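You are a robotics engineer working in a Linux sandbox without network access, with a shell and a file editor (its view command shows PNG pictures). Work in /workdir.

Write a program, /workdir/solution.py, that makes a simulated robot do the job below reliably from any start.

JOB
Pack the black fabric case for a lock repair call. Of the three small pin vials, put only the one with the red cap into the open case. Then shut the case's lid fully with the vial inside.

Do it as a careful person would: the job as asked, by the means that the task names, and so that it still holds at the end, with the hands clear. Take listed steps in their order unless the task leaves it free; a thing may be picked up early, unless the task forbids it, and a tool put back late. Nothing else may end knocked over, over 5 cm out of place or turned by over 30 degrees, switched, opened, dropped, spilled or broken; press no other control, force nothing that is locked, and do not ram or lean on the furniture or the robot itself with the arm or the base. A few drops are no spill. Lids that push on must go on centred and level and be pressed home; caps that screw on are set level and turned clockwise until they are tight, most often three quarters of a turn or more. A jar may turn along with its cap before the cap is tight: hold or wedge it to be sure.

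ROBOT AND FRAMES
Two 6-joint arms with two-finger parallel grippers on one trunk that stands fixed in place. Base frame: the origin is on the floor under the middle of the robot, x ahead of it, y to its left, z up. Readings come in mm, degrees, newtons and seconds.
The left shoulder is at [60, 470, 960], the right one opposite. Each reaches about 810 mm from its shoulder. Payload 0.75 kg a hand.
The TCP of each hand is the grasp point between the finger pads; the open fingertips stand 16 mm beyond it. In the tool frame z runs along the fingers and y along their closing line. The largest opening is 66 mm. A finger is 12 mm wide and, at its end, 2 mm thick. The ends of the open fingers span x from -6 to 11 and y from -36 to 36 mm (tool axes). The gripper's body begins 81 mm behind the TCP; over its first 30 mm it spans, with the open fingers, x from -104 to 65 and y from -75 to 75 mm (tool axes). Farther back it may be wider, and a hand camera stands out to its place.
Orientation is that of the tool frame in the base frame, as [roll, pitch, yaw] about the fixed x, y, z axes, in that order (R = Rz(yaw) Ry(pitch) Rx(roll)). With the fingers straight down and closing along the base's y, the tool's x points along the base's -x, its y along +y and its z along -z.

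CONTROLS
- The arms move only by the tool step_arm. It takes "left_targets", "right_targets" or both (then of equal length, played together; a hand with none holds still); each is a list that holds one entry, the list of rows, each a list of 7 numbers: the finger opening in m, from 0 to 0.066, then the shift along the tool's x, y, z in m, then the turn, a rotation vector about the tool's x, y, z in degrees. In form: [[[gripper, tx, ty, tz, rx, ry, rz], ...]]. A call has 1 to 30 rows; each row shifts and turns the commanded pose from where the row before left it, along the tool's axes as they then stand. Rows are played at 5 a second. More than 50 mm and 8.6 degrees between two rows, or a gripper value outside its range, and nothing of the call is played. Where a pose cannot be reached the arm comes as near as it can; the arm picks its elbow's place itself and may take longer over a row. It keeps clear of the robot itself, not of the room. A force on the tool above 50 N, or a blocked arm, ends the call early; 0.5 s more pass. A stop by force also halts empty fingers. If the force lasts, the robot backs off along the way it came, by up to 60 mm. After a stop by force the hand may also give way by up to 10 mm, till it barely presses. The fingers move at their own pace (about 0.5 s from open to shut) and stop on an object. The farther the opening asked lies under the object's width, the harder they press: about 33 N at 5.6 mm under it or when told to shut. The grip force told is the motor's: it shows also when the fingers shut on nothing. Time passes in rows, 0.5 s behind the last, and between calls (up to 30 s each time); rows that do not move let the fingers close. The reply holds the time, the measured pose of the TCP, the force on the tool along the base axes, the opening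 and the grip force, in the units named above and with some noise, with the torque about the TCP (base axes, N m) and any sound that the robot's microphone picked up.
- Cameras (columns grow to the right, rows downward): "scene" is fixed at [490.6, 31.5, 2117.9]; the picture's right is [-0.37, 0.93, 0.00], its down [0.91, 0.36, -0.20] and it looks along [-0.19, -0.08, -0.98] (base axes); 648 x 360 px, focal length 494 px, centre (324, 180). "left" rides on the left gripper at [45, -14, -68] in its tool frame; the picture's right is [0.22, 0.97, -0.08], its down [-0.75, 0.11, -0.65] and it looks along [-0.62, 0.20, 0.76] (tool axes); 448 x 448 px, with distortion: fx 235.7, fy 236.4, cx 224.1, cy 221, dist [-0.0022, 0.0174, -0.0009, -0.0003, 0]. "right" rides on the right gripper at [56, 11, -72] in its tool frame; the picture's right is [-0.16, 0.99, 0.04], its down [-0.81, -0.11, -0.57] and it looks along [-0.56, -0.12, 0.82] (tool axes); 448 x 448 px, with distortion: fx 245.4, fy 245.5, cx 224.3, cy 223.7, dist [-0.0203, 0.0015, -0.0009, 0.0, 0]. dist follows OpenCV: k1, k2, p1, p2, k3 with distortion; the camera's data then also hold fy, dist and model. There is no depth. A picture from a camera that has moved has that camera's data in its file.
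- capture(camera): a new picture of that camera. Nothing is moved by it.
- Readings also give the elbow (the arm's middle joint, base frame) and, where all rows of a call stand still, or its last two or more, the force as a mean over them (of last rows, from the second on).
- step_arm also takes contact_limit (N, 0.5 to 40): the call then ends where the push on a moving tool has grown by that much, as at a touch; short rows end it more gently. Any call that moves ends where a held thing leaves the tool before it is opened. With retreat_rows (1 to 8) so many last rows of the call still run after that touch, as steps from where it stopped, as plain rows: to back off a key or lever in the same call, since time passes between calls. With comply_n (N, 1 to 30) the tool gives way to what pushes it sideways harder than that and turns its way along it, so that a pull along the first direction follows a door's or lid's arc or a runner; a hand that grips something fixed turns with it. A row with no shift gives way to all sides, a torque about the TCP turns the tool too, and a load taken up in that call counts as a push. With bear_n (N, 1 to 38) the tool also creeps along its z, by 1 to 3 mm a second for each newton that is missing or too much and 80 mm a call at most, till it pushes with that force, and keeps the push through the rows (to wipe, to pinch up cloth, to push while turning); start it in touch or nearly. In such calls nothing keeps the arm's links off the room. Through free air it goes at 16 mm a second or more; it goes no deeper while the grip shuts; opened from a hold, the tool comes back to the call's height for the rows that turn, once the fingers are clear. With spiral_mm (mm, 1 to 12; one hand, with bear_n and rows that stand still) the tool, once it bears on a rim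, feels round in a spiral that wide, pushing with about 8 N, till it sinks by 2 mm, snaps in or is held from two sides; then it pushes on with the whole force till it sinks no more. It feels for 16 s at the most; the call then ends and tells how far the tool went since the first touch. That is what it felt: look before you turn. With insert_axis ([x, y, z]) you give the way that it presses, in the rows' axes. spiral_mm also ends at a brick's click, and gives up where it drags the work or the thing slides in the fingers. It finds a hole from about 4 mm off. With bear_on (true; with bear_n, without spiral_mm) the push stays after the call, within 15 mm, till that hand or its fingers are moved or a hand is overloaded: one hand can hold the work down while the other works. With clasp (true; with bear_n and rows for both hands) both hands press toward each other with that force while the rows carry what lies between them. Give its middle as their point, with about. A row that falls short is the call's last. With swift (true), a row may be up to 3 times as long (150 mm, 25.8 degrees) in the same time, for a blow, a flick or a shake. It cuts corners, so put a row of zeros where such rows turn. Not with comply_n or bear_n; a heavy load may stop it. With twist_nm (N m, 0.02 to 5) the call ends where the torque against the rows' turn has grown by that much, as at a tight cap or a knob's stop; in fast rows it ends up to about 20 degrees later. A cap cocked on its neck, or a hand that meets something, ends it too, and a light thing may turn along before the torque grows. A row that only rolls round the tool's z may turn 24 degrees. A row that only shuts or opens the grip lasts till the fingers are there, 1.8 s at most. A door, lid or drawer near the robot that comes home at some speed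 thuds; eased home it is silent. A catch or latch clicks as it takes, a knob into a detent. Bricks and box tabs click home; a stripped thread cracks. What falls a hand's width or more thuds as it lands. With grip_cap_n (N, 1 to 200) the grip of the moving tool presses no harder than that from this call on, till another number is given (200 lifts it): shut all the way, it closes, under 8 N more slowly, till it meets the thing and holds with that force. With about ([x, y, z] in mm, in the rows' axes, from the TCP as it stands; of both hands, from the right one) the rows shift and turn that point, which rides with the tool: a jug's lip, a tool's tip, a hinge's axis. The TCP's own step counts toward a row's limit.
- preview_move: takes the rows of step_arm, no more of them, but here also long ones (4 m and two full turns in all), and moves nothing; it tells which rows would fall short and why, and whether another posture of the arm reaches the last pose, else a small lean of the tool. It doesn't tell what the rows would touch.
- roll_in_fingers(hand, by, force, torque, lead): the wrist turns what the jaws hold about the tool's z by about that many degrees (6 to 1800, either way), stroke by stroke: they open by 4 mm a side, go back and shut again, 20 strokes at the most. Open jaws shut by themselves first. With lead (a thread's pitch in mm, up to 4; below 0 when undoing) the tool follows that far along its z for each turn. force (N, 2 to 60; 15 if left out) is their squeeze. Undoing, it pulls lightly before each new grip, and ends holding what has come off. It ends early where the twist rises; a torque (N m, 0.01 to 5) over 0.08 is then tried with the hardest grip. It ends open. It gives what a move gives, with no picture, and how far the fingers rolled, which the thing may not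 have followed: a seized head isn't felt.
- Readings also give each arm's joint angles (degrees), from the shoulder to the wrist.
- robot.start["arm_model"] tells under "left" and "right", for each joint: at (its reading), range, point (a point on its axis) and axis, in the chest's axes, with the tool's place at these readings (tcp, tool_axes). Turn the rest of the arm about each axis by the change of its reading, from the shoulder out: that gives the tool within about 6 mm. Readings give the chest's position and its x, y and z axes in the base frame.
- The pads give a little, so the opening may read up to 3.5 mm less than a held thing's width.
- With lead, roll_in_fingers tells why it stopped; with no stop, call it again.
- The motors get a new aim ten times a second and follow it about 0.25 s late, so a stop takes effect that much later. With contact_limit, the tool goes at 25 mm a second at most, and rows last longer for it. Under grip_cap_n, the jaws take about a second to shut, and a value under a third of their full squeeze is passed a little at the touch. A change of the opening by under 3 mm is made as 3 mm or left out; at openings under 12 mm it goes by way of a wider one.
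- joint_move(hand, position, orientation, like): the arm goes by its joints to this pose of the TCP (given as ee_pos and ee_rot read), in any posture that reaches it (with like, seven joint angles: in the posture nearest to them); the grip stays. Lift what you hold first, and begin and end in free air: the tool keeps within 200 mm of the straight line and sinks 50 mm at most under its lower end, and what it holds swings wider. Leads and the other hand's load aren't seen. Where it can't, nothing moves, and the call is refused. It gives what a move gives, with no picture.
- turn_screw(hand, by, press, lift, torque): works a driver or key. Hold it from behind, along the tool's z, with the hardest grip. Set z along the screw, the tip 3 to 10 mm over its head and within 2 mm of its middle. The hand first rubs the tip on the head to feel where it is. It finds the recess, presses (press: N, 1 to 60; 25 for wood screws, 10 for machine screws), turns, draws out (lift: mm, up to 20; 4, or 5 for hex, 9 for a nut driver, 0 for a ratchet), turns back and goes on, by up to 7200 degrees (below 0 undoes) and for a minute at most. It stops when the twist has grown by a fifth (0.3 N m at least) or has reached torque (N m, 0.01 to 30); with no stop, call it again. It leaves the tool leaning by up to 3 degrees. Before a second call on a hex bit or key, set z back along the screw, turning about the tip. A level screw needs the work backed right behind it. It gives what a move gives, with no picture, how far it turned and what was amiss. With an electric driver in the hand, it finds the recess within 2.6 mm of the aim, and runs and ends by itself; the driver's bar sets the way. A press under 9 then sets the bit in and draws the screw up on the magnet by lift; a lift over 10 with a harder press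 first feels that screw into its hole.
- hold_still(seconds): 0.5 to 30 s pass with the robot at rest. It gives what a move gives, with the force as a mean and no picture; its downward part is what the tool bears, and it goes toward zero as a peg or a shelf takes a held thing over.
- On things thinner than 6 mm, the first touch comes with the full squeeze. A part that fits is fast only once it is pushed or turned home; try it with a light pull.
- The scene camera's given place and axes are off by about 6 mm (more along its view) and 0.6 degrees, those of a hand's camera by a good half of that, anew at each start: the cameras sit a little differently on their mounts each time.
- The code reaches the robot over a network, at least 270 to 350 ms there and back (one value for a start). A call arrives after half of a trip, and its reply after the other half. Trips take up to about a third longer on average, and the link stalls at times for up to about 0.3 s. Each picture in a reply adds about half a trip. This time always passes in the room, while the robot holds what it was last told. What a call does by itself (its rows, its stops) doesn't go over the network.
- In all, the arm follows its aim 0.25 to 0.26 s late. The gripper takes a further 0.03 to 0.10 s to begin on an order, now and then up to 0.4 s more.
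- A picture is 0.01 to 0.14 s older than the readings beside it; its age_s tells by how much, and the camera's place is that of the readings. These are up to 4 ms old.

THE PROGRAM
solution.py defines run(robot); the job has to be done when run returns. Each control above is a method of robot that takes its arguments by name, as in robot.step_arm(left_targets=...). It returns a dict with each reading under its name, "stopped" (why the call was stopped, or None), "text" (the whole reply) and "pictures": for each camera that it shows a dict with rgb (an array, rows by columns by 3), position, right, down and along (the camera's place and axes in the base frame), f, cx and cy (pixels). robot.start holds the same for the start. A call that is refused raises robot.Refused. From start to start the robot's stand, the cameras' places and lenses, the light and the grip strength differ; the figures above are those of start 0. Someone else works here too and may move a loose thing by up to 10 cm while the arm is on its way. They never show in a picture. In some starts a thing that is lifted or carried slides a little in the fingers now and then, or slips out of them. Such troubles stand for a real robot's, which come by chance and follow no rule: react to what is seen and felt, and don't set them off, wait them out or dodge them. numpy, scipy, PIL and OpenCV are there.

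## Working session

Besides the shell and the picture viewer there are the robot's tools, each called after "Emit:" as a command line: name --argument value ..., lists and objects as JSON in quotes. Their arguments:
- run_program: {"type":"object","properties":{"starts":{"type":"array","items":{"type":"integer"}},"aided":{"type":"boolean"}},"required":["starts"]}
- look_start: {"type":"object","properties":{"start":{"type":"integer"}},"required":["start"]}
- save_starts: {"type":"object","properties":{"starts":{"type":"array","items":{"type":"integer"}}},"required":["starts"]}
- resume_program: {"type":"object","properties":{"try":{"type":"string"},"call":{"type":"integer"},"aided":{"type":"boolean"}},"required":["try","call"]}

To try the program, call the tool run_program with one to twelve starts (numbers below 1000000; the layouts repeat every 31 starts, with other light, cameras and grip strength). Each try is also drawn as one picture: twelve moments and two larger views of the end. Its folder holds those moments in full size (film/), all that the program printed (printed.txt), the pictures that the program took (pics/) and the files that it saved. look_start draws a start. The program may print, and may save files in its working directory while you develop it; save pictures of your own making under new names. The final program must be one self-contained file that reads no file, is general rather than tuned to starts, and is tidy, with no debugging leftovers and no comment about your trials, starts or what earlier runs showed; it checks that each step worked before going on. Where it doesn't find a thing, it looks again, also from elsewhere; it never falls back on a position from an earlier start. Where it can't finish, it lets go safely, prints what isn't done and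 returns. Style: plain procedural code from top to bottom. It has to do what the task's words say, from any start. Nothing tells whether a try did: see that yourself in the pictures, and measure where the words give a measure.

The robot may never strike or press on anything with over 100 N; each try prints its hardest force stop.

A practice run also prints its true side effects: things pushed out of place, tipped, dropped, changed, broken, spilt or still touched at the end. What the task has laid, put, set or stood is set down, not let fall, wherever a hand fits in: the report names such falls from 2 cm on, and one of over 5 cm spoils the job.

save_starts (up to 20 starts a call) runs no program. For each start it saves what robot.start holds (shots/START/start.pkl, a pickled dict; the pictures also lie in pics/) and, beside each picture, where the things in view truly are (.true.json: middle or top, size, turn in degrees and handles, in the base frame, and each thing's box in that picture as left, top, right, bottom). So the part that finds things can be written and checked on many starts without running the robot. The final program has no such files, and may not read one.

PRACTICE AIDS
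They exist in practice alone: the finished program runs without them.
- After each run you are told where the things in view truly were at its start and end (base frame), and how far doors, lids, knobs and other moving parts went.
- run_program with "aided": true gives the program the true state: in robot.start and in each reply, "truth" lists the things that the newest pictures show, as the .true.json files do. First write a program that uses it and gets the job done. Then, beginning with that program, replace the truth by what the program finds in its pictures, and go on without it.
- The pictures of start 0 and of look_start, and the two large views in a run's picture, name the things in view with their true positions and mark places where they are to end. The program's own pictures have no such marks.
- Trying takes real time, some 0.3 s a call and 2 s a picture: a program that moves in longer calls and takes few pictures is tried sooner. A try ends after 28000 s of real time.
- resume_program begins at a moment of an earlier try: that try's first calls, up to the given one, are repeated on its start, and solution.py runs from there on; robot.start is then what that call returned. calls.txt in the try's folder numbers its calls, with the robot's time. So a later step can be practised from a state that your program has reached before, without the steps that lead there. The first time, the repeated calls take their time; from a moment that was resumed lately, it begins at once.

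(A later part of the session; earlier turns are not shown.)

Emit:
run_program --starts '[2,3,16,18]' --aided true

```text
start 2: the program ran to its end; ended at 219 s after 99 calls; force stops 0; side effects: none; picture: runs/023_start2/film.png
truly, at the start (base frame, mm): pin vial middle [546.0, 243.0, 966.0], turned -3.0 degrees; programmer case top [580.0, -51.0, 967.0], turned -3.0 degrees; programmer case lid middle [588.0, 92.0, 1089.0], turned to 101.6 degrees (shut 0.0, open 110.0); pin vial middle [611.0, 329.0, 966.0], turned -3.0 degrees
truly, at the end (base frame, mm): programmer case lid middle [576.0, -67.0, 1023.0], turned to -0.0 degrees (shut 0.0, open 110.0); pin vial middle [611.0, 329.0, 966.0], turned -3.0 degrees
truly, parts that move: programmer case lid turns from 0 (shut) to 110 (open) degrees: 101.6 at the start, -0 to 104.2 on the way, -0 at the end; top tool cabinet drawer slides from 0 (shut) to 375 (open) mm: 0 at the start, 0 to 0 on the way, 0 at the end; second tool cabinet drawer slides from 0 (shut) to 375 (open) mm: 0 at the start, 0 to 0 on the way, 0 at the end
The red-capped vial is in the case, and the lid has clicked shut.

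start 3: the program ran to its end; ended at 269 s after 115 calls; force stops 0; side effects: none; picture: runs/023_start3/film.png
truly, at the start (base frame, mm): pin vial middle [418.0, 169.0, 977.0], turned 3.0 degrees; programmer case top [482.0, -98.0, 970.0], turned 3.0 degrees; programmer case lid middle [474.0, 58.0, 1084.0], turned to 110.0 degrees (shut 0.0, open 110.0); pin vial middle [473.0, 262.0, 977.0], turned 3.0 degrees; pin vial middle [538.0, 176.0, 977.0], turned 3.0 degrees
truly, at the end (base frame, mm): programmer case lid middle [478.0, -101.0, 1026.0], turned to -0.0 degrees (shut 0.0, open 110.0); pin vial middle [473.0, 262.0, 977.0], turned 3.0 degrees; pin vial middle [538.0, 176.0, 977.0], turned 3.0 degrees; programmer case middle [478.0, -100.0, 979.0], turned 3.0 degrees
truly, parts that move: programmer case lid turns from 0 (shut) to 110 (open) degrees: 110 at the start, -0 to 110 on the way, -0 at the end; top tool cabinet drawer slides from 0 (shut) to 375 (open) mm: 0 at the start, 0 to 0 on the way, 0 at the end
The red-capped vial is in the case, and the lid has clicked shut.

start 16: the program ran to its end; ended at 333 s after 127 calls; force stops 0; side effects: programmer case on the floor; programmer case was pushed out of place; programmer case was dropped, not set down; picture: runs/023_start16/film.png
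truly, at the start (base frame, mm): pin vial middle [384.0, 183.0, 972.0], turned -5.0 degrees; programmer case top [407.0, -109.0, 974.0], turned -5.0 degrees; programmer case lid middle [421.0, 46.0, 1088.0], turned to 110.0 degrees (shut 0.0, open 110.0); pin vial middle [452.0, 267.0, 972.0], turned -5.0 degrees; pin vial middle [504.0, 172.0, 972.0], turned -5.0 degrees; programmer case middle [407.0, -109.0, 983.0], turned -5.0 degrees
truly, at the end (base frame, mm): pin vial middle [384.0, 183.0, 972.0], turned -5.0 degrees; programmer case lid middle [420.0, -942.0, 70.0], turned to -0.0 degrees (shut 0.0, open 110.0); pin vial middle [452.0, 267.0, 972.0], turned -5.0 degrees; pin vial middle [504.0, 172.0, 972.0], turned -5.0 degrees
truly, parts that move: programmer case lid turns from 0 (shut) to 110 (open) degrees: 110 at the start, -0 to 110 on the way, -0 at the end; top tool cabinet drawer slides from 0 (shut) to 375 (open) mm: 0 at the start, 0 to 0 on the way, 0 at the end; second tool cabinet drawer slides from 0 (shut) to 375 (open) mm: 0 at the start, 0 to 0 on the way, 0 at the end; third tool cabinet drawer slides from 0 (shut) to 375 (open) mm: 0 at the start, 0 to 0 on the way, 0 at the end; fourth tool cabinet drawer slides from 0 (shut) to 375 (open) mm: 0 at the start, 0 to 0 on the way, 0 at the end
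Setback: no camera shows the red-capped vial.
Setback: the right arm stopped in row 29 (right hand): the arm was blocked; the commanded pose is now the measured one.
Setback: the hand's camera doesn't show the vial.
Setback: neither hand can get at the vial.
Setback: neither hand can get at the vial.
Setback: neither hand can get at the vial.
Setback: neither hand can get at the vial.
Setback: neither hand can get at the vial.
Setback: the vial is not in the case.
Not done: the red-capped vial is not in the case, and the lid is still open.

start 18: the program ran to its end; ended at 444 s after 166 calls; force stops 0; side effects: programmer case was pushed out of place; picture: runs/023_start18/film.png
truly, at the start (base frame, mm): pin vial middle [567.0, -438.0, 969.0], turned -42.0 degrees; programmer case top [409.0, -689.0, 970.0], turned -42.0 degrees; programmer case lid middle [513.0, -573.0, 1084.0], turned to 110.0 degrees (shut 0.0, open 110.0); programmer case middle [409.0, -689.0, 979.0], turned -42.0 degrees; top tool cabinet drawer middle [455.0, -595.0, 871.0], slid to 0.0 (shut 0.0, open 375.0); pin vial middle [656.0, -518.0, 969.0], turned -42.0 degrees; pin vial middle [671.0, -411.0, 969.0], turned -42.0 degrees; second tool cabinet drawer middle [455.0, -595.0, 777.0], slid to 0.0 (shut 0.0, open 375.0)
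truly, at the end (base frame, mm): pin vial middle [572.0, -410.0, 969.0], turned -52.0 degrees; programmer case top [487.0, -610.0, 970.0], turned -43.0 degrees; programmer case lid middle [594.0, -497.0, 1084.0], turned to 110.0 degrees (shut 0.0, open 110.0); programmer case middle [487.0, -610.0, 979.0], turned -43.0 degrees; top tool cabinet drawer middle [455.0, -595.0, 871.0], slid to 0.0 (shut 0.0, open 375.0); pin vial middle [672.0, -512.0, 969.0], turned -61.0 degrees; second tool cabinet drawer middle [455.0, -595.0, 777.0], slid to 0.0 (shut 0.0, open 375.0); pin vial middle [674.0, -401.0, 969.0], turned -42.0 degrees
truly, parts that move: programmer case lid turns from 0 (shut) to 110 (open) degrees: 110 at the start, 106.5 to 110 on the way, 110 at the end; top tool cabinet drawer slides from 0 (shut) to 375 (open) mm: 0 at the start, 0 to 0 on the way, 0 at the end; second tool cabinet drawer slides from 0 (shut) to 375 (open) mm: 0 at the start, 0 to 0 on the way, 0 at the end; third tool cabinet drawer slides from 0 (shut) to 375 (open) mm: 0 at the start, 0 to 0 on the way, 0 at the end
Setback: a finger came down on something above the mat.
Setback: the hand's camera doesn't show the vial.
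Setback: no camera shows the red-capped vial.
Setback: no camera shows the red-capped vial.
Setback: no camera shows the red-capped vial.
Setback: no camera shows the red-capped vial.
Setback: no camera shows the red-capped vial.
Setback: no camera shows the red-capped vial.
Setback: no camera shows the red-capped vial.
Not done: the red-capped vial is not in the case, and the lid is still open.
```

```bash
cd /workdir && cat build.sh && wc -l src/*.py && cat src/p1.py src/p2.py
```

```text
#!/bin/bash
cd /workdir
cat src/p[1-9].py > solution.py
[ "$1" = dev ] && cat dev/footer.py >> solution.py
python3 -c "import ast;ast.parse(open('solution.py').read())"
  154 src/p1.py
  219 src/p2.py
  125 src/p3.py
  338 src/p4.py
  115 src/p5.py
  336 src/p6.py
 1287 total
"""Put the red-capped pin vial into the black case, then shut the case's lid.

Lengths are in mm, angles in degrees, and poses are 4 x 4 matrices in the base frame.
"""
from types import SimpleNamespace

import cv2
import numpy as np
from scipy import fft, ndimage
from scipy.optimize import least_squares, minimize
from scipy.spatial.transform import Rotation

X, Y, Z = np.eye(3)
SIDES = ("left", "right")

# The cart's top: half sizes of the mat, and the blue rim round it.
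MAT = (216, 325)
RIM_WIDTH, RIM_HEIGHT = 10, 12

# The case: its origin is under the tray's middle, x runs along the hinge and y toward it.
CASE = (140, 98)
CORNER, WALL, FLOOR, BRIM = 35, 8, 12, 42
HINGE = np.array([0, 98, 43])
LID, CHAMFER = 37, 10
LID_HELD, LID_LEFT = 45, 22     # the lid is gripped down to the first angle, and guided down to the second

# A vial: its origin is its middle and z points to the cap. Its size is measured, from these guesses.
VIAL_WIDTH, VIAL_LENGTH = 23, 41
CAP_HEIGHT, BODY_WIDTH = 0.34, 0.91     # as parts of the cap's width
BASE_LENGTH = 0.3                       # the brass-coloured end below the label, as a part of the length
RED, BRASS = (-0.6, 0.34), (0.42, 0.95)  # hues: 0 is red and 1 is yellow

# The hand, in the tool frame: the ends of the fingers, and where their pads hold a vial.
OPEN, FINGERTIP = 66, 16
TIP_EDGES = (0, 10)
PINCH = np.array([4.5, 0, 6])


class Setback(Exception):
    """A step did not work; the text says what was seen or felt."""


# ---------------------------------------------------------------- geometry

def unit(v):
    return v / np.linalg.norm(v, axis=-1, keepdims=True)


def heading(v):
    return np.degrees(np.arctan2(v[1], v[0]))


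def distance(a, b):
    """The distance between two places as seen from above."""
    return np.linalg.norm((a - b)[:2])


def shift(*offset):
    offset = np.asarray(offset[0] if len(offset) == 1 else offset, float)
    pose = np.tile(np.eye(4), offset.shape[:-1] + (1, 1))
    pose[..., :3, 3] = offset
    return pose


def turn(axis, degrees=1.0):
    vector = np.multiply.outer(degrees, axis)
    pose = shift(np.zeros(vector.shape))
    pose[..., :3, :3] = Rotation.from_rotvec(vector.reshape(-1, 3), degrees=True).as_matrix().reshape(vector.shape + (3,))
    return pose


def pointing(origin, z, x_hint):
    """The pose at origin with its z along z and its x as near to x_hint as can be."""
    pose = shift(origin)
    y = unit(np.cross(z, x_hint))
    pose[:3, :3] = np.column_stack([np.cross(y, unit(z)), y, unit(z)])
    return pose


def moved(pose, points):
    return points @ np.swapaxes(pose[..., :3, :3], -1, -2) + pose[..., None, :3, 3]


def local(pose, points):
    return (points - pose[:3, 3]) @ pose[:3, :3]


def step_between(a, b):
    """The shift and the rotation vector that lead from pose a to pose b, in a's axes."""
    step = np.linalg.inv(a) @ b
    return step[:3, 3], Rotation.from_matrix(step[:3, :3]).as_rotvec(degrees=True)


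def lid_pose(case_pose, angle):
    """The lid's frame: its origin is the middle of its opening and z leads out through its top."""
    return case_pose @ shift(HINGE) @ turn(X, -np.asarray(angle, float)) @ shift(0, -CASE[1], 0)


def outline(half, corner, inset, z, spacing=8):
    """Points along a rounded rectangle drawn in by inset, and the directions in which it runs."""
    radius, corners = max(corner - inset, 0.5), []
    for k, signs in enumerate(((1, 1), (-1, 1), (-1, -1), (1, -1))):
        arc = np.radians(90 * k + np.linspace(0, 90, 7))
        corners.append(np.multiply(signs, np.subtract(half, inset + radius)) + radius * np.column_stack([np.cos(arc), np.sin(arc)]))
    points, along = spread(np.vstack(corners), spacing)
    return np.column_stack([points, np.full(len(points), z)]), np.column_stack([along, np.zeros(len(along))])


def spread(corners, spacing):
    """Evenly spaced points round a closed polygon, and the directions of its sides there."""
    sides = np.roll(corners, -1, axis=0) - corners
    lengths = np.linalg.norm(sides, axis=1)
    ends = np.cumsum(lengths)
    at = np.arange(spacing / 2, ends[-1], spacing)
    k = np.searchsorted(ends, at)
    along = sides[k] / lengths[k, None]
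    return corners[k] + along * (at - ends[k] + lengths[k])[:, None], along


def solid(a, b):
    """Signed distance to the region where both of two signed distances are negative."""
    return np.hypot(np.maximum(a, 0), np.maximum(b, 0)) + np.minimum(np.maximum(a, b), 0)


def outside(points, half, corner=0):
    """How far the points lie outside a rounded rectangle, seen from above."""
    return solid(abs(points[..., 0]) - half[0] + corner, abs(points[..., 1]) - half[1] + corner) - corner


def tray_distance(case, points):
    """Distance to the tray's wall."""
    p = local(case.pose, points)
    return solid(abs(outside(p, CASE, CORNER) + WALL / 2) - WALL / 2, p[..., 2] - BRIM)


def lid_distance(case, points):
    p = local(lid_pose(case.pose, case.lid), points)
    edge = outside(p, CASE, CORNER)
    wall = solid(abs(edge + WALL / 2) - WALL / 2, abs(p[..., 2] - (LID - CHAMFER) / 2) - (LID - CHAMFER) / 2)
    return np.minimum(wall, solid(edge + CHAMFER / 2, abs(p[..., 2] - LID + CHAMFER / 2) - CHAMFER / 2))


def climb(score, start, steps):
    """The nearby maximum of score: its value and its place."""
    start = np.asarray(start, float)
    best = minimize(lambda u: -score(start + u * steps), np.zeros(len(start)), method="Nelder-Mead",
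                    options=dict(initial_simplex=np.eye(len(start) + 1, len(start), -1), xatol=0.05, fatol=1e-3))
    return -best.fun, start + best.x * steps


def best_of(maxima):
    return max(maxima, key=lambda found: found[0])


# ---------------------------------------------------------------- seeing

def as_view(picture):
    """A picture without distortion or colour cast, with its camera's lens and pose."""
    lens = np.array([[picture["f"], 0, picture["cx"]], [0, picture.get("fy", picture["f"]), picture["cy"]], [0, 0, 1.0]])
    rgb = np.asarray(picture["rgb"], np.float32)
    if picture.get("dist") is not None:
        rgb = cv2.undistort(rgb, lens, np.array(picture["dist"], float))
    rgb = rgb / np.median((rgb + 1) / (rgb.mean(axis=2, keepdims=True) + 1), axis=(0, 1))
    pose = pointing(picture["position"], np.array(picture["along"], float), np.array(picture["right"], float))
    return SimpleNamespace(rgb=rgb, lens=lens, pose=pose, shade=np.log(cv2.GaussianBlur(rgb.max(axis=2), (0, 0), 0.8) + 8))


def project(view, points):
    p = local(view.pose, points) @ view.lens.T
    return p[..., :2] / np.maximum(p[..., 2:], 1)


def on_level(view, pixels, z):
    """Where the pixels' lines of sight meet the height z."""
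    rays = np.insert(np.asarray(pixels, float), 2, 1, axis=-1) @ (view.pose[:3, :3] @ np.linalg.inv(view.lens)).T
    return view.pose[:3, 3] + rays * (z - view.pose[2, 3]) / np.minimum(rays[..., 2:], -1e-3)


def sample(image, pixels):
    return ndimage.map_coordinates(image, [pixels[..., 1], pixels[..., 0]], order=1)


def slopes(shade, faint=0):
    """Toward where the picture gets brighter, as complex numbers whose size is near 1 at a clear edge.

    An edge is clear if it is well above both the picture's grain and the slope called faint.
    """
    down, across = np.gradient(shade)
    slope = across + 1j * down
    return slope / np.hypot(abs(slope), max(faint, 2.5 * np.median(abs(slope[slope != 0]))))


def contrast(field, pixels, along):
    """The slopes on an outline; their real part lies across it and is positive where its inside is the brighter."""
    return sample(field, pixels) / (unit(along) @ [-1j, 1])


def edge_contrast(view, field, points, along):
    pixels = project(view, points)
    return contrast(field, pixels, project(view, points + along) - pixels)


def grid(*ticks):
    return np.stack(np.meshgrid(*ticks), axis=-1).reshape(-1, len(ticks))


def from_above(view, image, middle, reach, cell):
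    """The image laid on the level plane through middle (x along its rows), and its cells' places."""
    ticks = np.arange(-reach, reach, cell)
    places = middle + np.stack(np.broadcast_arrays(ticks, ticks[:, None], 0), axis=-1)
    return sample(image, project(view, places)), places


def best_match(field, places, points, weights, yaws):
    """Slide and turn a pattern of weighted points over a field seen from above; gives the best x, y and yaw.

    Complex weights are directions, which turn with the pattern.
    """
    size, cell = len(field), places[0, 1, 0] - places[0, 0, 0]
    spectrum, found = fft.fft2(field.astype(np.complex64)), []
    for yaw in yaws:
        pattern = np.zeros((size, size), np.complex64)
        at = np.round(moved(turn(Z, yaw), points) / cell).astype(int) % size
        np.add.at(pattern, (at[:, 1], at[:, 0]), weights * (np.exp(1j * np.radians(yaw)) if np.iscomplexobj(weights) else 1))
        match = fft.ifft2(spectrum * fft.fft2(pattern).conj()).real
        peak = np.unravel_index(match.argmax(), match.shape)
        found.append((match[peak], *places[peak][:2], yaw))
    return max(found)[1:]


def find_cart(view, rough_height):
    """The pose of the mat's middle, from the blue rim, with x pointing away from the robot; or None."""
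    red, green, blue = np.moveaxis(cv2.GaussianBlur(view.rgb, (0, 0), 0.8), 2, 0)
    blueness = np.clip((blue - red) / (red + green + blue + 30) - 0.03, 0, 0.2) / 0.2
    rim, along = outline(MAT, 0, -RIM_WIDTH / 2, RIM_HEIGHT)
    inward = np.cross(Z, along)
    middle = on_level(view, view.lens[:2, 2], rough_height + RIM_HEIGHT)
    field, places = from_above(view, cv2.GaussianBlur(blueness, (0, 0), 1.5), middle, 960, 6)
    x, y, yaw = best_match(field, places, np.vstack([rim, rim + 25 * inward]), np.repeat([1, -1], len(rim)), np.arange(-90, 90, 1.5))

    def score(v):
        pose = shift(v[:3]) @ turn(Z, v[3])
        return np.mean(sample(blueness, project(view, moved(pose, rim))) - sample(blueness, project(view, moved(pose, rim + 8 * inward))))

    fit, v = climb(score, [x, y, rough_height, yaw], [4, 4, 10, 1])
    return shift(v[:3]) @ turn(Z, v[3]) if fit > 0.12 else None


def edges(*outlines):
    """Points, directions and signs of outlines (inset, z, sign) of the case; +1 is brighter inside, -1 darker."""
    parts = [(*outline(CASE, CORNER, inset, z), sign) for inset, z, sign in outlines]
    return SimpleNamespace(points=np.vstack([part[0] for part in parts]), along=np.vstack([part[1] for part in parts]),
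                           signs=np.concatenate([np.full(len(part[0]), part[2]) for part in parts]))


# From above, the tray's brim is a bright ring and the lid's chamfer a dark one.
BRIM_EDGES = edges((0, BRIM, 1), (WALL, BRIM, -1))
LID_EDGES = edges((0, 0, 0), (WALL, 0, 0), (0, LID - CHAMFER, -1), (CHAMFER, LID, 1))


def in_sight(view, case, points):
    """Which of the points the lid doesn't hide."""
    sight = points[:, None] + unit(view.pose[:3, 3] - points)[:, None] * np.arange(4, 240, 5)[:, None]
    return lid_distance(case, sight).min(axis=1) > -0.5


def fit_case(view, cart, guesses):
    """The case's pose and its lid's angle that fit the edges of brim and lid best, from guesses (x, y, yaw, lid)."""
    field = slopes(view.shade)

    def placed(v):
        return SimpleNamespace(pose=shift(v[0], v[1], cart[2, 3]) @ turn(Z, v[2]), lid=np.clip(v[3], 0, 115))

    def parts(v):
        case = placed(v)
        return (case.pose, BRIM_EDGES), (lid_pose(case.pose, case.lid), LID_EDGES)

    def shown(v):
        return [in_sight(view, placed(v), moved(pose, part.points)) for pose, part in parts(v)]

    def score(v, seen):
        brim, lid = (edge_contrast(view, field, moved(pose, part.points), part.along @ pose[:3, :3].T) * keep
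                     for (pose, part), keep in zip(parts(v), seen))
        upward = max(np.cos(np.radians(placed(v).lid)), 0)
        return (brim.real @ BRIM_EDGES.signs + upward * lid.real @ LID_EDGES.signs + 0.6 * np.sum(lid ** 2).real) / len(brim)

    guesses = sorted(guesses, key=lambda v: -score(v, shown(v)))[:5]
    fit, v = best_of(climb(lambda v, seen=shown(guess): score(v, seen), guess, [2, 2, 1, 2]) for guess in guesses)
    case = placed(v)
    case.fit = fit
    return case


def follow_case(view, cart, last, lids, reach):
    """The case, if it has slid by no more than reach since it was last seen and its lid is at about one of these angles."""
    places = moved(last.pose, grid([-5, 0, 5], np.arange(-reach, reach + 1, 3), [0]))[:, :2]
    angles = grid(heading(last.pose[:3, 0]) + np.arange(-reach, reach + 1, 12) / 6, lids)
    return fit_case(view, cart, [(*place, *both) for place in places for both in angles])


def find_case(view, cart, last=None):
    """The case anywhere on the cart; or None. Only a lid that has been lowered since it was last seen is sought near shut."""
    def matched(part, height):
        shade, places = from_above(view, view.shade, cart[:3, 3] + height * Z, 400, 2.5)
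        wanted = outside(local(cart, places), MAT) < -2
        if last is not None:
            wanted &= outside(local(last.pose, places), CASE) < 130
        field = ndimage.gaussian_filter(slopes(shade) * wanted, 0.7)
        return best_match(field, places, part.points, part.signs * (part.along[:, :2] @ [1j, -1]), yaws)

    yaws = np.arange(-90, 90, 1.5) if last is None else heading(last.pose[:3, 0]) + np.arange(-36, 37, 1.5)
    x, y, yaw = matched(BRIM_EDGES, BRIM)
    half_turns = (0, 180) if last is None else (0,)
    found = [fit_case(view, cart, [(x, y, yaw + half_turn, lid) for half_turn in half_turns for lid in range(40, 116, 3)])]
    if last is not None and last.lid < 90:
        shut = matched(LID_EDGES, HINGE[2] + LID - CHAMFER / 2)
        found += [fit_case(view, cart, [(*shut, lid) for lid in (2, 12, 25)]),
                  follow_case(view, cart, last, np.arange(2, last.lid + 14, 4), 6)]
        found[-1].fit += 0.2
    elif last is not None:
        found.append(follow_case(view, cart, last, [last.lid], 6))
    case = max(found, key=lambda case: case.fit)
    find_case.last = case.fit, [round(c.fit, 2) for c in found]
    return case if case.fit > 0.45 else None


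def find_lid(view, guess):
    """The pose of the raised lid, near guess, from its dark shape seen end on; or None."""
    eye = local(guess, view.pose[:3, 3])
    corner = np.array([np.sign(eye[0]) * (CASE[0] - 10), 10 - CASE[1], LID / 2])
    sight = pointing(corner, corner - eye, Z)

    def placed(v):
        return guess @ shift(moved(sight, v[None, :3])[0]) @ turn(v[3:]) @ shift(-corner)

    def score(v, field):
        points = moved(placed(v), LID_EDGES.points)
        pixels = project(view, points[local(view.pose, points)[:, 2] > 20]).astype(np.float32)
        darkness = -contrast(field, *spread(cv2.convexHull(pixels, clockwise=True)[:, 0], 2)).real.sum() / 200
        return darkness * (1 - 0.01 * np.sum((v / [20, 15, 15, 4, 3, 3]) ** 2))

    def refined(v):
        for field in fields:
            fit, v = climb(lambda v: score(v, field), v, [2, 4, 8, 2, 2, 2])
        return fit, v

    fields = [slopes(ndimage.gaussian_filter(view.shade, blur), faint=0.3 / (blur + 1)) for blur in (6, 3, 1)]
    guesses = grid(np.arange(-60, 61, 6.0), [-24, -8, 8, 24], [-25, 0, 25], np.arange(-10, 11, 5), [-5, 0, 5], [0])
    fit, v = best_of(map(refined, sorted(guesses, key=lambda v: -score(v, fields[0]))[:6]))
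    find_lid.last = fit, v
    return placed(v) if fit > 0.45 else None


def camera_offset(view):
    """How far a hand's camera sits from its given place, from the outline of the open fingers.

    The view's pose is in the tool frame.
    """
    corners = np.array([[15.3, 44.2, -9.7], [10.5, 32.4, 15.3], [0.6, 32.4, 15.3], [-7.2, 32.4, -23.7]])
    sides = np.diff(corners, axis=0)
    points = (corners[:-1, None] + sides[:, None] * np.linspace(0.1, 0.9, 14)[:, None]).reshape(-1, 3)
    along = np.repeat(unit(sides), 14, axis=0)
    points, along = np.vstack([points, points * [1, -1, 1]]), np.vstack([along, along * [-1, 1, -1]])

    def score(offset, field):
        darkness = -edge_contrast(view, field, points - offset[..., None, :], along).real.mean(axis=-1)
        return darkness * (1 - 0.0005 * np.sum(offset ** 2, axis=-1))

    field, across = slopes(view.shade), np.arange(-12, 12.1, 1.5)
    guesses = grid(across, across, np.arange(-12, 13, 4)) @ view.pose[:3, :3].T
    guesses = guesses[np.argsort(-score(guesses, ndimage.gaussian_filter(field, 2)))[:4]]
    return best_of(climb(lambda offset: score(offset, field), guess, [1, 1, 1]) for guess in guesses)[1]
```

```bash
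cd /workdir && cat src/p3.py src/p4.py
```

```text
RING = np.column_stack([np.cos(np.arange(24) * np.pi / 12), np.sin(np.arange(24) * np.pi / 12), np.zeros(24)])


def blobs(mask, least):
    """The pixels (column, row) of each patch of the mask that has at least so many."""
    labels, count = ndimage.label(mask, np.ones((3, 3)))
    sizes = np.bincount(labels.ravel())
    return [np.argwhere(labels == k)[:, ::-1] for k in range(1, count + 1) if sizes[k] >= least]


def vial_ends(view, hues, expected):
    """The pixels of each patch of these hues that is of a vial's size, largest first.

    expected(pixel) gives the place of a vial that is seen there, or None where there can be none.
    """
    red, green, blue = np.moveaxis(cv2.GaussianBlur(view.rgb, (0, 0), 0.6), 2, 0)
    excess = red - np.minimum(green, blue)
    excess *= (green - blue > hues[0] * excess) & (green - blue < hues[1] * excess)
    tinted = (excess > np.maximum(0.2 * red, 5)) & (excess > 0.45 * cv2.dilate(excess, np.ones((5, 5))))
    vivid = excess > np.maximum(0.33 * red, 14)
    found = []
    for pixels in blobs(tinted, 8):
        place = expected(pixels.mean(axis=0)) if vivid[pixels[:, 1], pixels[:, 0]].sum() >= 8 else None
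        if place is not None and 40 < len(pixels) * (local(view.pose, place)[2] / view.lens[0, 0]) ** 2 < 1400:
            found.append(pixels)
    return sorted(found, key=len, reverse=True)


def vial_patches(view, cart):
    """The pixels of each bright or coloured thing on the mat."""
    rows, columns = np.indices(view.shade.shape)
    inset = -outside(local(cart, on_level(view, np.stack([columns, rows], axis=-1), cart[2, 3] + RIM_HEIGHT)), MAT)
    on_mat = inset > 0
    red, green, blue = np.moveaxis(view.rgb, 2, 0)
    ground = np.percentile(red[on_mat], 80) if on_mat.any() else 255
    mask = (red > 1.7 * ground) | (red - blue > np.maximum(0.3 * red, 14)) | (blue - red > np.maximum(0.4 * blue, 20)) & (inset > 12)
    return blobs(ndimage.binary_closing(mask & on_mat, np.ones((3, 3))), 20)


def doubts(width=1.5, length=2.5, direction=40, level=12):
    return SimpleNamespace(width=width, length=length, direction=direction, level=level)


def fit_vial(view, guess, parts, doubt, level=None):
    """Fit the vial's pose and size to the outlines of its parts: the pixels of "cap", "base" or "whole".

    level is the height of what it rests on; without one it is held, and fingers may hide its end faces.
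    doubt says how far the guess's width, length and direction, and that level, may be off.
    """
    extents = {name: (pixels @ RING[:, :2].T).max(axis=0) + 0.3 for name, pixels in parts.items()}
    scatter = 0.4 + 0.015 * np.sqrt(min(map(len, parts.values())))
    shown = RING @ unit(local(guess.pose, view.pose[:3, 3]) * [1, 1, 0]) > (0 if level is None else -2)

    def shaped(v):
        return SimpleNamespace(pose=guess.pose @ shift(v[:3]) @ turn([v[3], v[4], 0]), width=guess.width + v[5], length=guess.length + v[6])

    def misfit(v):
        vial = shaped(v)
        axis, middle = vial.pose[:3, 2], vial.pose[:3, 3]
        rings = np.array([project(view, moved(vial.pose, RING * width * vial.width / 2 + z * Z)) @ RING[:, :2].T for width, z in (
            (1, vial.length / 2), (1, vial.length / 2 - CAP_HEIGHT * vial.width),
            (BODY_WIDTH, (BASE_LENGTH - 0.5) * vial.length), (BODY_WIDTH, -vial.length / 2))])
        model = dict(cap=rings[:2], base=rings[2:], whole=rings)
        gaps = np.concatenate([np.clip(extent, model[name][:, shown].max(axis=(0, 1)), model[name].max(axis=(0, 1))) - extent
                               for name, extent in extents.items()]) / scatter
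        rules = [v[5] / doubt.width, v[6] / doubt.length, v[3] / doubt.direction, v[4] / doubt.direction]
        if level is not None and abs(guess.pose[2, 2]) > 0.7:
            rules += [(middle[2] - level - vial.length / 2) / doubt.level, axis[0] / 0.07, axis[1] / 0.07]
        elif level is not None:
            rules += [(middle[2] - level - 0.47 * vial.width) / doubt.level, axis[2] / 0.07]
        return np.concatenate([0.5 * gaps / (1 + (gaps / 2) ** 2) ** 0.3, rules])

    best = least_squares(misfit, np.zeros(7), x_scale=[2, 2, 2, 3, 3, 1, 1], max_nfev=60)
    vial = shaped(best.x)
    vial.misfit = best.cost
    return vial


def find_vial(view, cart, level, size, doubt, standing=None):
    """The red-capped vial as it lies or stands on the cart at about this level; or None."""
    def expected(pixel):
        place = on_level(view, pixel, level + (0.9 * size.length if standing else size.width / 2))
        return place if outside(local(cart, place), MAT) < 25 else None

    caps = vial_ends(view, RED, expected)
    if not caps:
        return None
    cap, middle = caps[0], caps[0].mean(axis=0)
    head = on_level(view, middle, level + size.width / 2)

    def from_head(pixels):
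        return np.linalg.norm(on_level(view, pixels, head[2]) - head, axis=1)

    patch = min(vial_patches(view, cart) + [cap], key=lambda patch: (np.linalg.norm(patch - middle, axis=1).min() > 3, -len(patch)))
    bases = [base for base in vial_ends(view, BRASS, expected) if from_head(base).mean() < 1.3 * size.length]
    fits = []
    for rest in [patch[from_head(patch) < 90]] + bases[:2]:
        whole = np.vstack([cap, rest])
        axis = unit(head - on_level(view, whole.mean(axis=0), head[2]) + 0.01 * X)
        poses = {False: pointing(head - 0.4 * size.length * axis, axis, Z),
                 True: shift(on_level(view, middle, level + 0.9 * size.length) - 0.4 * size.length * Z)}
        fits += [fit_vial(view, SimpleNamespace(pose=pose, width=size.width, length=size.length), dict(cap=cap, whole=whole), doubt, level)
                 for upright, pose in poses.items() if standing in (None, upright)]
    return min(fits, key=lambda vial: vial.misfit)


def find_held_vial(view, guess):
    """The vial in the other hand, near guess, from as much of its cap and base as the fingers leave in sight; or None."""
    middle = guess.pose[:3, 3]
    scale = view.lens[0, 0] / local(view.pose, middle)[2]
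    caps, bases = (vial_ends(view, hues, lambda pixel: middle if np.linalg.norm(pixel - project(view, middle)) < 90 * scale else None)[:3]
                   for hues in (RED, BRASS))
    exact = doubts(width=0.01, length=0.01, direction=7)
    choices = [dict(cap=cap, base=base) for cap in caps for base in bases] + [dict(cap=cap) for cap in caps] + [dict(base=base) for base in bases]
    best, least = None, 60
    for parts in choices:
        vial = fit_vial(view, guess, parts, exact)
        cost = vial.misfit + 20 * (2 - len(parts)) + (np.linalg.norm(vial.pose[:3, 3] - middle) / 15) ** 2
        if DEBUG: print('   ', list(parts), local(view.pose, vial.pose[:3, 3]).round(1), step_between(guess.pose, vial.pose)[1].round(), round(vial.misfit, 1), round(cost, 1))
        if cost < least:
            best, least = vial, cost
            vial.parts = parts
    return best

DEBUG = False
# ---------------------------------------------------------------- planning

# Joints are kept as: swing, rise of the upper arm, rise of the forearm, roll, bend and spin of the wrist.
TOOL_ON_WRIST = pointing([0, 0, 0], X, -Z)
SIDE_ON = pointing([0, 0, 0], -X, Z)    # a tool that points at the z axis and closes across it
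BOTH_WAYS = turn(Z, [0, 180])

# The hand as balls (x, y, z, radius) in the tool frame; a finger's y counts from its pad.
FINGER_BALLS = np.array([[5, 2, 12, 4], [4, 4, 2, 6.5], [4, 7, -12, 9], [2, 11, -30, 13], [0, 15, -50, 17], [0, 19, -72, 21]])
BODY_BALLS = np.array([[0, -52, -98, 24], [0, -18, -98, 27], [0, 18, -98, 27], [0, 52, -98, 24], [-82, 0, -105, 30],
                       [-42, 0, -118, 20], [0, 0, -140, 36], [0, 0, -175, 34], [0, 0, -205, 34]])
FINGERS = 2 * len(FINGER_BALLS)


def combined(*choices):
    """Every product of one pose from each of the choices."""
    poses = np.eye(4)
    for choice in choices:
        poses = poses.reshape(-1, 1, 4, 4) @ choice.reshape(1, -1, 4, 4)
    return poses.reshape(-1, 4, 4)


def arm_frames(arm, joints):
    """The poses of elbow, wrist and tool."""
    swing, upper, fore, roll, bend, spin = np.moveaxis(joints, -1, 0)
    elbow = shift(arm.shoulder) @ turn(Z, swing) @ turn(Y, -upper) @ shift(arm.upper * X)
    wrist = elbow @ turn(Y, upper - fore) @ shift(arm.fore * X)
    return elbow, wrist, wrist @ turn(X, roll) @ turn(Y, bend) @ turn(X, spin) @ shift(arm.hand * X) @ TOOL_ON_WRIST


def joints_for(arm, poses):
    """The joints that reach the poses with the elbow up; a pose out of reach gives a straight arm."""
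    x, y, z = np.moveaxis(poses[..., :3, 3] - arm.hand * poses[..., :3, 2] - arm.shoulder, -1, 0)
    span, rise = np.sqrt(x * x + y * y + z * z), np.arctan2(z, np.hypot(x, y))
    upper, fore = (np.degrees(rise + sign * np.arccos(np.clip((a * a + span * span - b * b) / (2 * a * span), -1, 1)))
                   for sign, a, b in ((1, arm.upper, arm.fore), (-1, arm.fore, arm.upper)))
    swing = np.degrees(np.arctan2(y, x))
    m = turn(Y, fore) @ turn(Z, -swing) @ poses @ TOOL_ON_WRIST.T
    wrist = np.degrees([np.arctan2(m[..., 1, 0], -m[..., 2, 0]), np.arccos(np.clip(m[..., 0, 0], -1, 1)),
                        np.arctan2(m[..., 0, 1], m[..., 0, 2])])
    return np.stack([swing, upper, fore, *wrist], axis=-1)


def slack(joints):
    """How many degrees the joints are from a limit, a straight arm or a straight wrist."""
    swing, upper, fore, roll, bend, spin = np.moveaxis(joints, -1, 0)
    return np.min([135 - abs(swing), upper - 12, 170 - upper, upper - fore - 22, 158 - upper + fore,
                   170 - abs(roll), bend - 12, 124 - bend, 173 - abs(spin)], axis=0)


def hand_balls(arm, opening):
    finger = FINGER_BALLS + [0, opening / 2, 0, 0]
    camera = [*(arm.camera[:3, 3] - 10 * arm.camera[:3, 2]), 20]
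    return np.vstack([finger, finger * [1, -1, 1, 1], BODY_BALLS, camera])


def arm_balls(arm, joints, opening):
    """The middles and radii of balls that cover the hand, fingers first, and the arm."""
    elbow, wrist, tool = arm_frames(arm, joints)
    hand = hand_balls(arm, opening)
    links = moved(wrist, np.outer([-0.17, -0.35, -0.55, -0.8], arm.fore * X)), moved(elbow, np.outer([0, -0.3], arm.upper * X))
    return np.concatenate([moved(tool, hand[:, :3]), *links], axis=-2), np.append(hand[:, 3], [32, 32, 32, 35, 45, 40])


def ball_gaps(middles, radii, others, other_radii):
    """From each ball to the nearest of the others."""
    squares = (middles ** 2).sum(axis=-1)[..., None] + (others ** 2).sum(axis=-1) - 2 * middles @ others.T
    return (np.sqrt(np.maximum(squares, 0)) - other_radii).min(axis=-1) - radii


def clearance(job, arm, joints, opening, at_work=False, lid=True, partner=True):
    """The least gap between the arm and what is round it.

    Fingers at work are guided by sight and touch: they may meet the mat and come nearer to things.
    """
    middles, radii = arm_balls(arm, joints, opening)
    finger = at_work * (np.arange(len(radii)) < FINGERS)
    gaps = [np.full(middles.shape[:-1], 500.0)]
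    if job.cart is not None:
        on_cart = local(job.cart, middles)
        rim = solid(abs(outside(on_cart, MAT) - RIM_WIDTH / 2) - RIM_WIDTH / 2, on_cart[..., 2] - RIM_HEIGHT)
        beyond = MAT[0] + 40 - on_cart[..., 0] + 1000 * (abs(on_cart[..., 1]) > 2 * MAT[1])
        gaps += [on_cart[..., 2] + 15 + 100 * finger, rim + 10, beyond]
    if job.case is not None:
        gaps.append(tray_distance(job.case, middles))
        if lid:
            gaps.append(lid_distance(job.case, middles))
    if len(job.others):
        gaps.append(ball_gaps(middles, 0, job.others, 22))
    if partner:
        other = other_arm(job, arm)
        gaps.append(ball_gaps(middles, 0, *arm_balls(other, joints_for(other, other.pose), other.opening)))
    return (np.min(gaps, axis=0) - radii + 10 * finger).min(axis=-1)


def other_arm(job, arm):
    return job.arms[arm is job.arms[0]]


def rate(job, arm, courses, opening, **options):
    """For courses of poses (course, step, 4, 4): the least slack and the least gap along each."""
    joints = joints_for(arm, courses)
    ease = slack(joints).min(axis=-1) - 1000 * (abs(np.diff(joints, axis=-2)).max(axis=(-1, -2), initial=0) > 150)
    gap = np.full(len(courses), -1000.0)
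    if (ease > 0).any():
        gap[ease > 0] = clearance(job, arm, joints[ease > 0], opening, at_work=True, **options).min(axis=-1)
    return ease, gap


def comfort(ease):
    return 0.8 * np.minimum(ease, 10) + 0.5 * np.minimum(ease, 22)


def staleness(job, poses):
    """How much the poses are like those that have been tried before, so that a new try goes another way."""
    likeness = 0
    for tried in job.tried:
        apart = np.sum((poses - tried)[..., :3, :] ** 2 / [0.3, 0.3, 0.3, 1600], axis=(-1, -2))
        likeness += np.exp(-apart)
    return 8 * likeness


def tilt_of(poses):
    """How far the tool leans from pointing straight down."""
    return np.degrees(np.arccos(np.clip(-poses[..., 2, 2], -1, 1)))


def turning(arm, poses):
    """How far the wrist has to turn from where it is."""
    return abs(joints_for(arm, poses) - joints_for(arm, arm.pose))[..., 3:].sum(axis=-1)


def way_to(job, arm, goal):
    """Tool poses along a way through free air to goal; a held vial stays over the cart."""
    ends = joints_for(arm, np.array([arm.pose, goal]))
    at_ends = clearance(job, arm, ends, arm.opening)
    shares = np.array([np.interp(np.linspace(0, 3, 31), range(4), corner) for corner in np.eye(4)]).T

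    def judge(vias):
        joints = shares @ np.concatenate([np.broadcast_to(ends[:1], vias[:, :1].shape), vias, np.broadcast_to(ends[1:], vias[:, :1].shape)], axis=1)
        tools = arm_frames(arm, joints)[2]
        places = tools[..., :3, 3]
        from_ends = np.linalg.norm(places[..., None, :] - places[:, None, [0, -1]], axis=-1)
        wanted_gap, wanted_slack = (at_ends + 0.25 * from_ends).min(axis=-1), (slack(ends) + 0.1 * from_ends).min(axis=-1)
        gaps = clearance(job, arm, joints, arm.opening)
        short = np.maximum(np.minimum(wanted_gap, 55) - gaps, 0) + 2 * np.maximum(np.minimum(wanted_slack, 10) - slack(joints), 0)
        if job.holder is arm:
            short += 0.3 * np.maximum(outside(local(job.cart, places), MAT) + 50, 0)
        length = np.linalg.norm(np.diff(places, axis=1), axis=-1).sum(axis=1) + abs(np.diff(joints, axis=1)).sum(axis=(1, 2))
        return short.max(axis=1) + short.mean(axis=1) + 0.02 * length, gaps.min(axis=1), tools

    middle, scatter = np.linspace(*ends, 4)[1:3], np.tile([15.0, 20, 25, 12, 15, 12], (2, 1))
    best, chance = middle, np.random.default_rng(0)
    for _ in range(6):
        vias = np.concatenate([best[None], middle + scatter * chance.normal(size=(120, 2, 6))])
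        cost, gaps, tools = judge(vias)
        order = np.argsort(cost)
        best, middle, scatter = vias[order[0]], vias[order[:12]].mean(axis=0), 0.3 * scatter + 0.6 * vias[order[:12]].std(axis=0)
    if gaps[order[0]] < min(8, *at_ends) - 4:
        raise Setback(f"the {arm.side} arm has no clear way")
    return tools[order[0]]


def plan_lookouts(job, arm, spots):
    """Poses in which the hand's camera looks down from high up on those of the spots that it can get over."""
    lookouts = []
    for spot in spots:
        swings = heading(spot - arm.shoulder) + np.arange(-20, 21, 10)
        joints = grid(swings, np.arange(40, 131, 10), np.arange(10, 71, 10), [0], np.arange(40, 111, 10), [-150, -90, 0, 90, 150])
        poses = arm_frames(arm, joints)[2]
        cameras = poses @ arm.camera
        astray = np.linalg.norm(moved(cameras, np.array([[0, -60, 420]]))[:, 0] - spot, axis=1)
        ease, gap = rate(job, arm, poses[:, None], OPEN)
        k = (comfort(ease) + np.minimum(gap, 70) - 0.2 * astray - 0.5 * tilt_of(cameras) - 0.02 * turning(arm, poses)).argmax()
        if gap[k] > 30 and tilt_of(cameras[k]) < 45:
            lookouts.append(poses[k])
    return lookouts


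def grips_across(rounds, leans, offsets):
    """Tool poses in the vial's frame that close across it, leaning toward the cap and set off along it."""
    return combined(turn(Z, rounds), shift(np.outer(offsets, Z)), turn(Y, np.negative(leans)), SIDE_ON, BOTH_WAYS, shift(-PINCH))


def grips_by_ends(rounds):
    return combined(turn(Z, rounds), SIDE_ON, turn(Z, [90, -90]), shift(-PINCH))


def is_by_ends(grips):
    return abs(grips[..., 2, 1]) > 0.9


def is_standing(vial):
    return abs(vial.pose[2, 2]) > 0.7


def resting_pose(vial, like=X):
    """The vial's pose set level: x is up if it lies, and toward like if it stands."""
    if is_standing(vial):
        return pointing(vial.pose[:3, 3], Z, like)
    return pointing(vial.pose[:3, 3], vial.pose[:3, 2] * [1, 1, 0], Z)


def plan_pick(job):
    """The arm, its grip in the vial's frame and a pose from which it comes in."""
    vial, leans = job.vial, np.arange(-60, 61, 10)
    if is_standing(vial):
        grips = grips_across(np.arange(0, 360, 15), [50, 60, 70, 80], [vial.length / 2 - 10])
    else:
        grips = np.vstack([grips_by_ends(leans), grips_across([0], leans, [0])])
    asides = np.vstack([[0, 0, 0], 25 * RING[::3]])
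    grips, asides = np.repeat(grips, len(asides), axis=0), np.tile(asides, (len(grips), 1))
    held = resting_pose(vial) @ grips
    lowest = shift(np.outer(job.cart[2, 3] + FINGERTIP - held[:, 2, 3], Z)) @ held
    courses = np.stack([shift(asides) @ held @ shift(-75 * Z), held @ shift(-35 * Z), lowest], axis=1)
    merit = (15 * is_by_ends(grips) - np.interp(tilt_of(held), [0, 40, 60], [0, 4, 30])
             - 0.05 * np.linalg.norm(asides, axis=1) - staleness(job, held))
    plans = []
    for arm in job.arms:
        ease, gap = rate(job, arm, courses, OPEN)
        sight = -(held @ arm.camera)[:, 2, 2]
        worth = merit + np.minimum(gap, 35) + comfort(ease) + 30 * np.minimum(sight, 0.7) - 0.02 * turning(arm, held) - 100 * (gap < 0)
        k = worth.argmax()
        plans.append(SimpleNamespace(arm=arm, grip=grips[k], pose=held[k], start=courses[k, 0], gap=gap[k], worth=worth[k], ease=ease[k]))
    plan = max(plans, key=lambda plan: plan.worth)
    if plan.gap < 0:
        raise Setback("neither hand can get at the vial")
    job.tried.append(plan.pose)
    return plan


def plan_set_down(job, arm, spots):
    """The best pose in which the arm rests its vial on one of the spots, with the gap round it on the way down."""
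    vial, rounds = job.vial, np.arange(0, 360, 15)
    rests = np.vstack([combined(shift(vial.width / 2 * Z), turn(Z, rounds), turn(Y, 90), turn(Z, rounds)),
                       combined(shift(vial.length / 2 * Z), turn(Z, rounds))]) @ job.grip
    tips = moved(rests, np.array([[x, y, FINGERTIP] for x in TIP_EDGES for y in (-arm.width / 2 - 2, arm.width / 2 + 2)]))
    fall = np.maximum(-tips[..., 2].min(axis=1), 0)
    keep = (tilt_of(rests) < 55) & (fall < 9)
    poses, fall = combined(shift(spots), shift(np.outer(fall[keep], Z)) @ rests[keep]), np.tile(fall[keep], len(spots))
    if not len(poses):
        return None
    ease, gap = rate(job, arm, shift(np.outer([75, 35, 0], Z)) @ poses[:, None], min(arm.width + 16, OPEN))
    worth = np.minimum(gap, 45) + comfort(ease) - fall - 0.1 * tilt_of(poses) - 0.02 * turning(arm, poses) - staleness(job, poses)
    k = worth.argmax()
    return SimpleNamespace(pose=poses[k], gap=gap[k], ease=ease[k]) if gap[k] > 0 else None


def tray_spots(job):
    return moved(job.case.pose, np.array([[x, y, FLOOR] for x in (-75, -40, 0) for y in (-35, -10, 15)]))


def plan_hand_over(job, giver, taker):
    """The giver's pose above the case, and the taker's grip in the vial's frame."""
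    rounds = np.arange(0, 360, 15)
    across = grips_across(rounds, [-40, -20, 0, 20, 40], np.array([-1, 0, 1]) * (job.vial.length / 2 - 11))
    grips = np.vstack([across, grips_by_ends(rounds)])
    giving = hand_balls(giver, giver.width)
    gaps = []
    for opening, back in ((OPEN, 35), (OPEN, 0), (job.vial.width, 0)):
        taking = hand_balls(taker, opening)
        gap = ball_gaps(moved(grips @ shift(-back * Z), taking[:, :3]), taking[:, 3], moved(job.grip, giving[:, :3]), giving[:, 3])
        gaps.append(np.minimum(gap[:, :FINGERS].min(axis=1), gap[:, FINGERS:].min(axis=1) - 20))
    end_on = abs(unit((grips @ taker.camera)[:, :3, 3])[:, 2])
    merit = (2 * np.minimum(np.min(gaps, axis=0), 15) - 0.3 * abs((grips @ shift(PINCH))[:, 2, 3]) - 8 * abs(grips[:, 2, 2])
             - 60 * np.maximum(end_on - 0.6, 0))
    chosen = np.argsort(-merit)[:48]
    grips, merit = grips[chosen], merit[chosen]

    spots = moved(job.case.pose, grid([-90, -60, -30], [-10, 20], np.arange(120, 341, 40)))
    yaws = heading(spots[0] - giver.shoulder) + np.arange(-45, 76, 15)
    offers = combined(shift(spots), turn(Z, yaws), turn(Y, [0, 20, 40, 60]), TOOL_ON_WRIST, turn(Z, np.arange(0, 360, 30)))
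    ease, gap = rate(job, giver, offers[:, None] @ shift(np.outer([0, -70], Z)), OPEN)
    places = local(job.case.pose, offers[:, :3, 3])
    value = np.minimum(gap, 60) + comfort(ease) - 0.03 * turning(giver, offers) - places @ [-0.1, 0, 0.1]
    chosen = np.argsort(-value)[:800]
    offers, value = offers[chosen], value[chosen] - 1000 * (gap[chosen] < 15)

    takes = combined(offers @ np.linalg.inv(job.grip), grips)
    worth = (np.add.outer(value, merit).ravel() + 0.7 * np.minimum(slack(joints_for(taker, takes)), 20) - 0.03 * turning(taker, takes)
             - np.maximum(tilt_of(takes) - 75, 0))
    chosen = np.argsort(-worth)[:1500]
    ease, gap = rate(job, taker, takes[chosen, None] @ shift(np.outer([0, -35, -75], Z)), OPEN, partner=False)
    k = (worth[chosen] + np.minimum(gap, 60) + comfort(ease) - staleness(job, takes[chosen])).argmax()
    offer, grip = divmod(chosen[k], len(grips))
    if gap[k] < 15 or value[offer] < -500:
        raise Setback("the hands cannot meet above the case")
    job.tried.append(takes[chosen[k]])
    return SimpleNamespace(offer=offers[offer], grip=grips[grip], merit=merit[grip], gap=gap[k], ease=ease[k])


def held_angles(case):
    return np.linspace(case.lid, min(case.lid, LID_HELD), 9)


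def lid_course(case, grip):
    """Tool poses that turn the gripped lid down to LID_HELD, and those that guide it on between the open fingertips."""
    gripped = lid_pose(case.pose, held_angles(case)) @ grip
    outward = np.sign(grip[0, 3]) * X
    guided = lid_pose(case.pose, np.linspace(min(case.lid, LID_HELD), LID_LEFT, 4)) @ shift(12 * outward) @ grip
    guided[:, :3, :3] = gripped[-1, :3, :3]
    return gripped, np.vstack([guided, shift([60 * case.pose[:3, :3] @ outward]) @ guided[-1]])


def plan_lid_grip(job):
    """The arm and its grip on one end of the lid, in the lid's frame, with the camera on the hinge's side."""
    grips = np.array([pointing([end * (CASE[0] - 18), y, LID / 2], -end * X * np.cos(lean) + Y * np.sin(lean), Y)
                      for end in (-1, 1) for y in (-10, -30) for lean in np.radians([-10, 0, 10, 20, 30])])
    starts = lid_pose(job.case.pose, job.case.lid) @ grips @ shift(-85 * Z)
    courses = np.array([np.vstack([start[None], *lid_course(job.case, grip)]) for start, grip in zip(starts, grips)])
    plans = []
    for arm in job.arms:
        ease, gap = rate(job, arm, courses, OPEN, lid=False)
        worth = comfort(ease) + np.minimum(gap, 15) - 8 * abs(grips[:, 1, 2]) - 0.07 * grips[:, 1, 3] - staleness(job, starts)
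        k = worth.argmax()
        plans.append(SimpleNamespace(arm=arm, grip=grips[k], start=starts[k], worth=worth[k], ease=ease[k], gap=gap[k]))
    plan = max(plans, key=lambda plan: plan.worth)
    if plan.gap < 0:
        raise Setback("neither hand can get at the lid")
    job.tried.append(plan.start)
    return plan


def plan_press(job):
    """The arm and the pose in which its shut fingers rest on the lid, near the catch."""
    spots = moved(lid_pose(job.case.pose, job.case.lid), np.array([[x, 36 - CASE[1], LID] for x in (-60, -30, 0)])) + FINGERTIP * Z
    plans = []
    for arm in job.arms:
        poses = combined(shift(spots), turn(Z, heading(spots[0] - arm.shoulder)), turn(Y, [90, 80, 70, 60]), TOOL_ON_WRIST)
        ease, gap = rate(job, arm, shift(np.outer([70, 0, -30], Z)) @ poses[:, None], 0, lid=False)
        worth = comfort(ease) - 0.3 * tilt_of(poses) + 0.05 * local(job.case.pose, poses[:, :3, 3])[:, 0]
        k = worth.argmax()
        plans.append(SimpleNamespace(arm=arm, pose=poses[k], worth=worth[k], ease=ease[k]))
    plan = max(plans, key=lambda plan: plan.worth)
    if plan.ease < 0:
        raise Setback("neither hand can reach the top of the lid")
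    return plan
```

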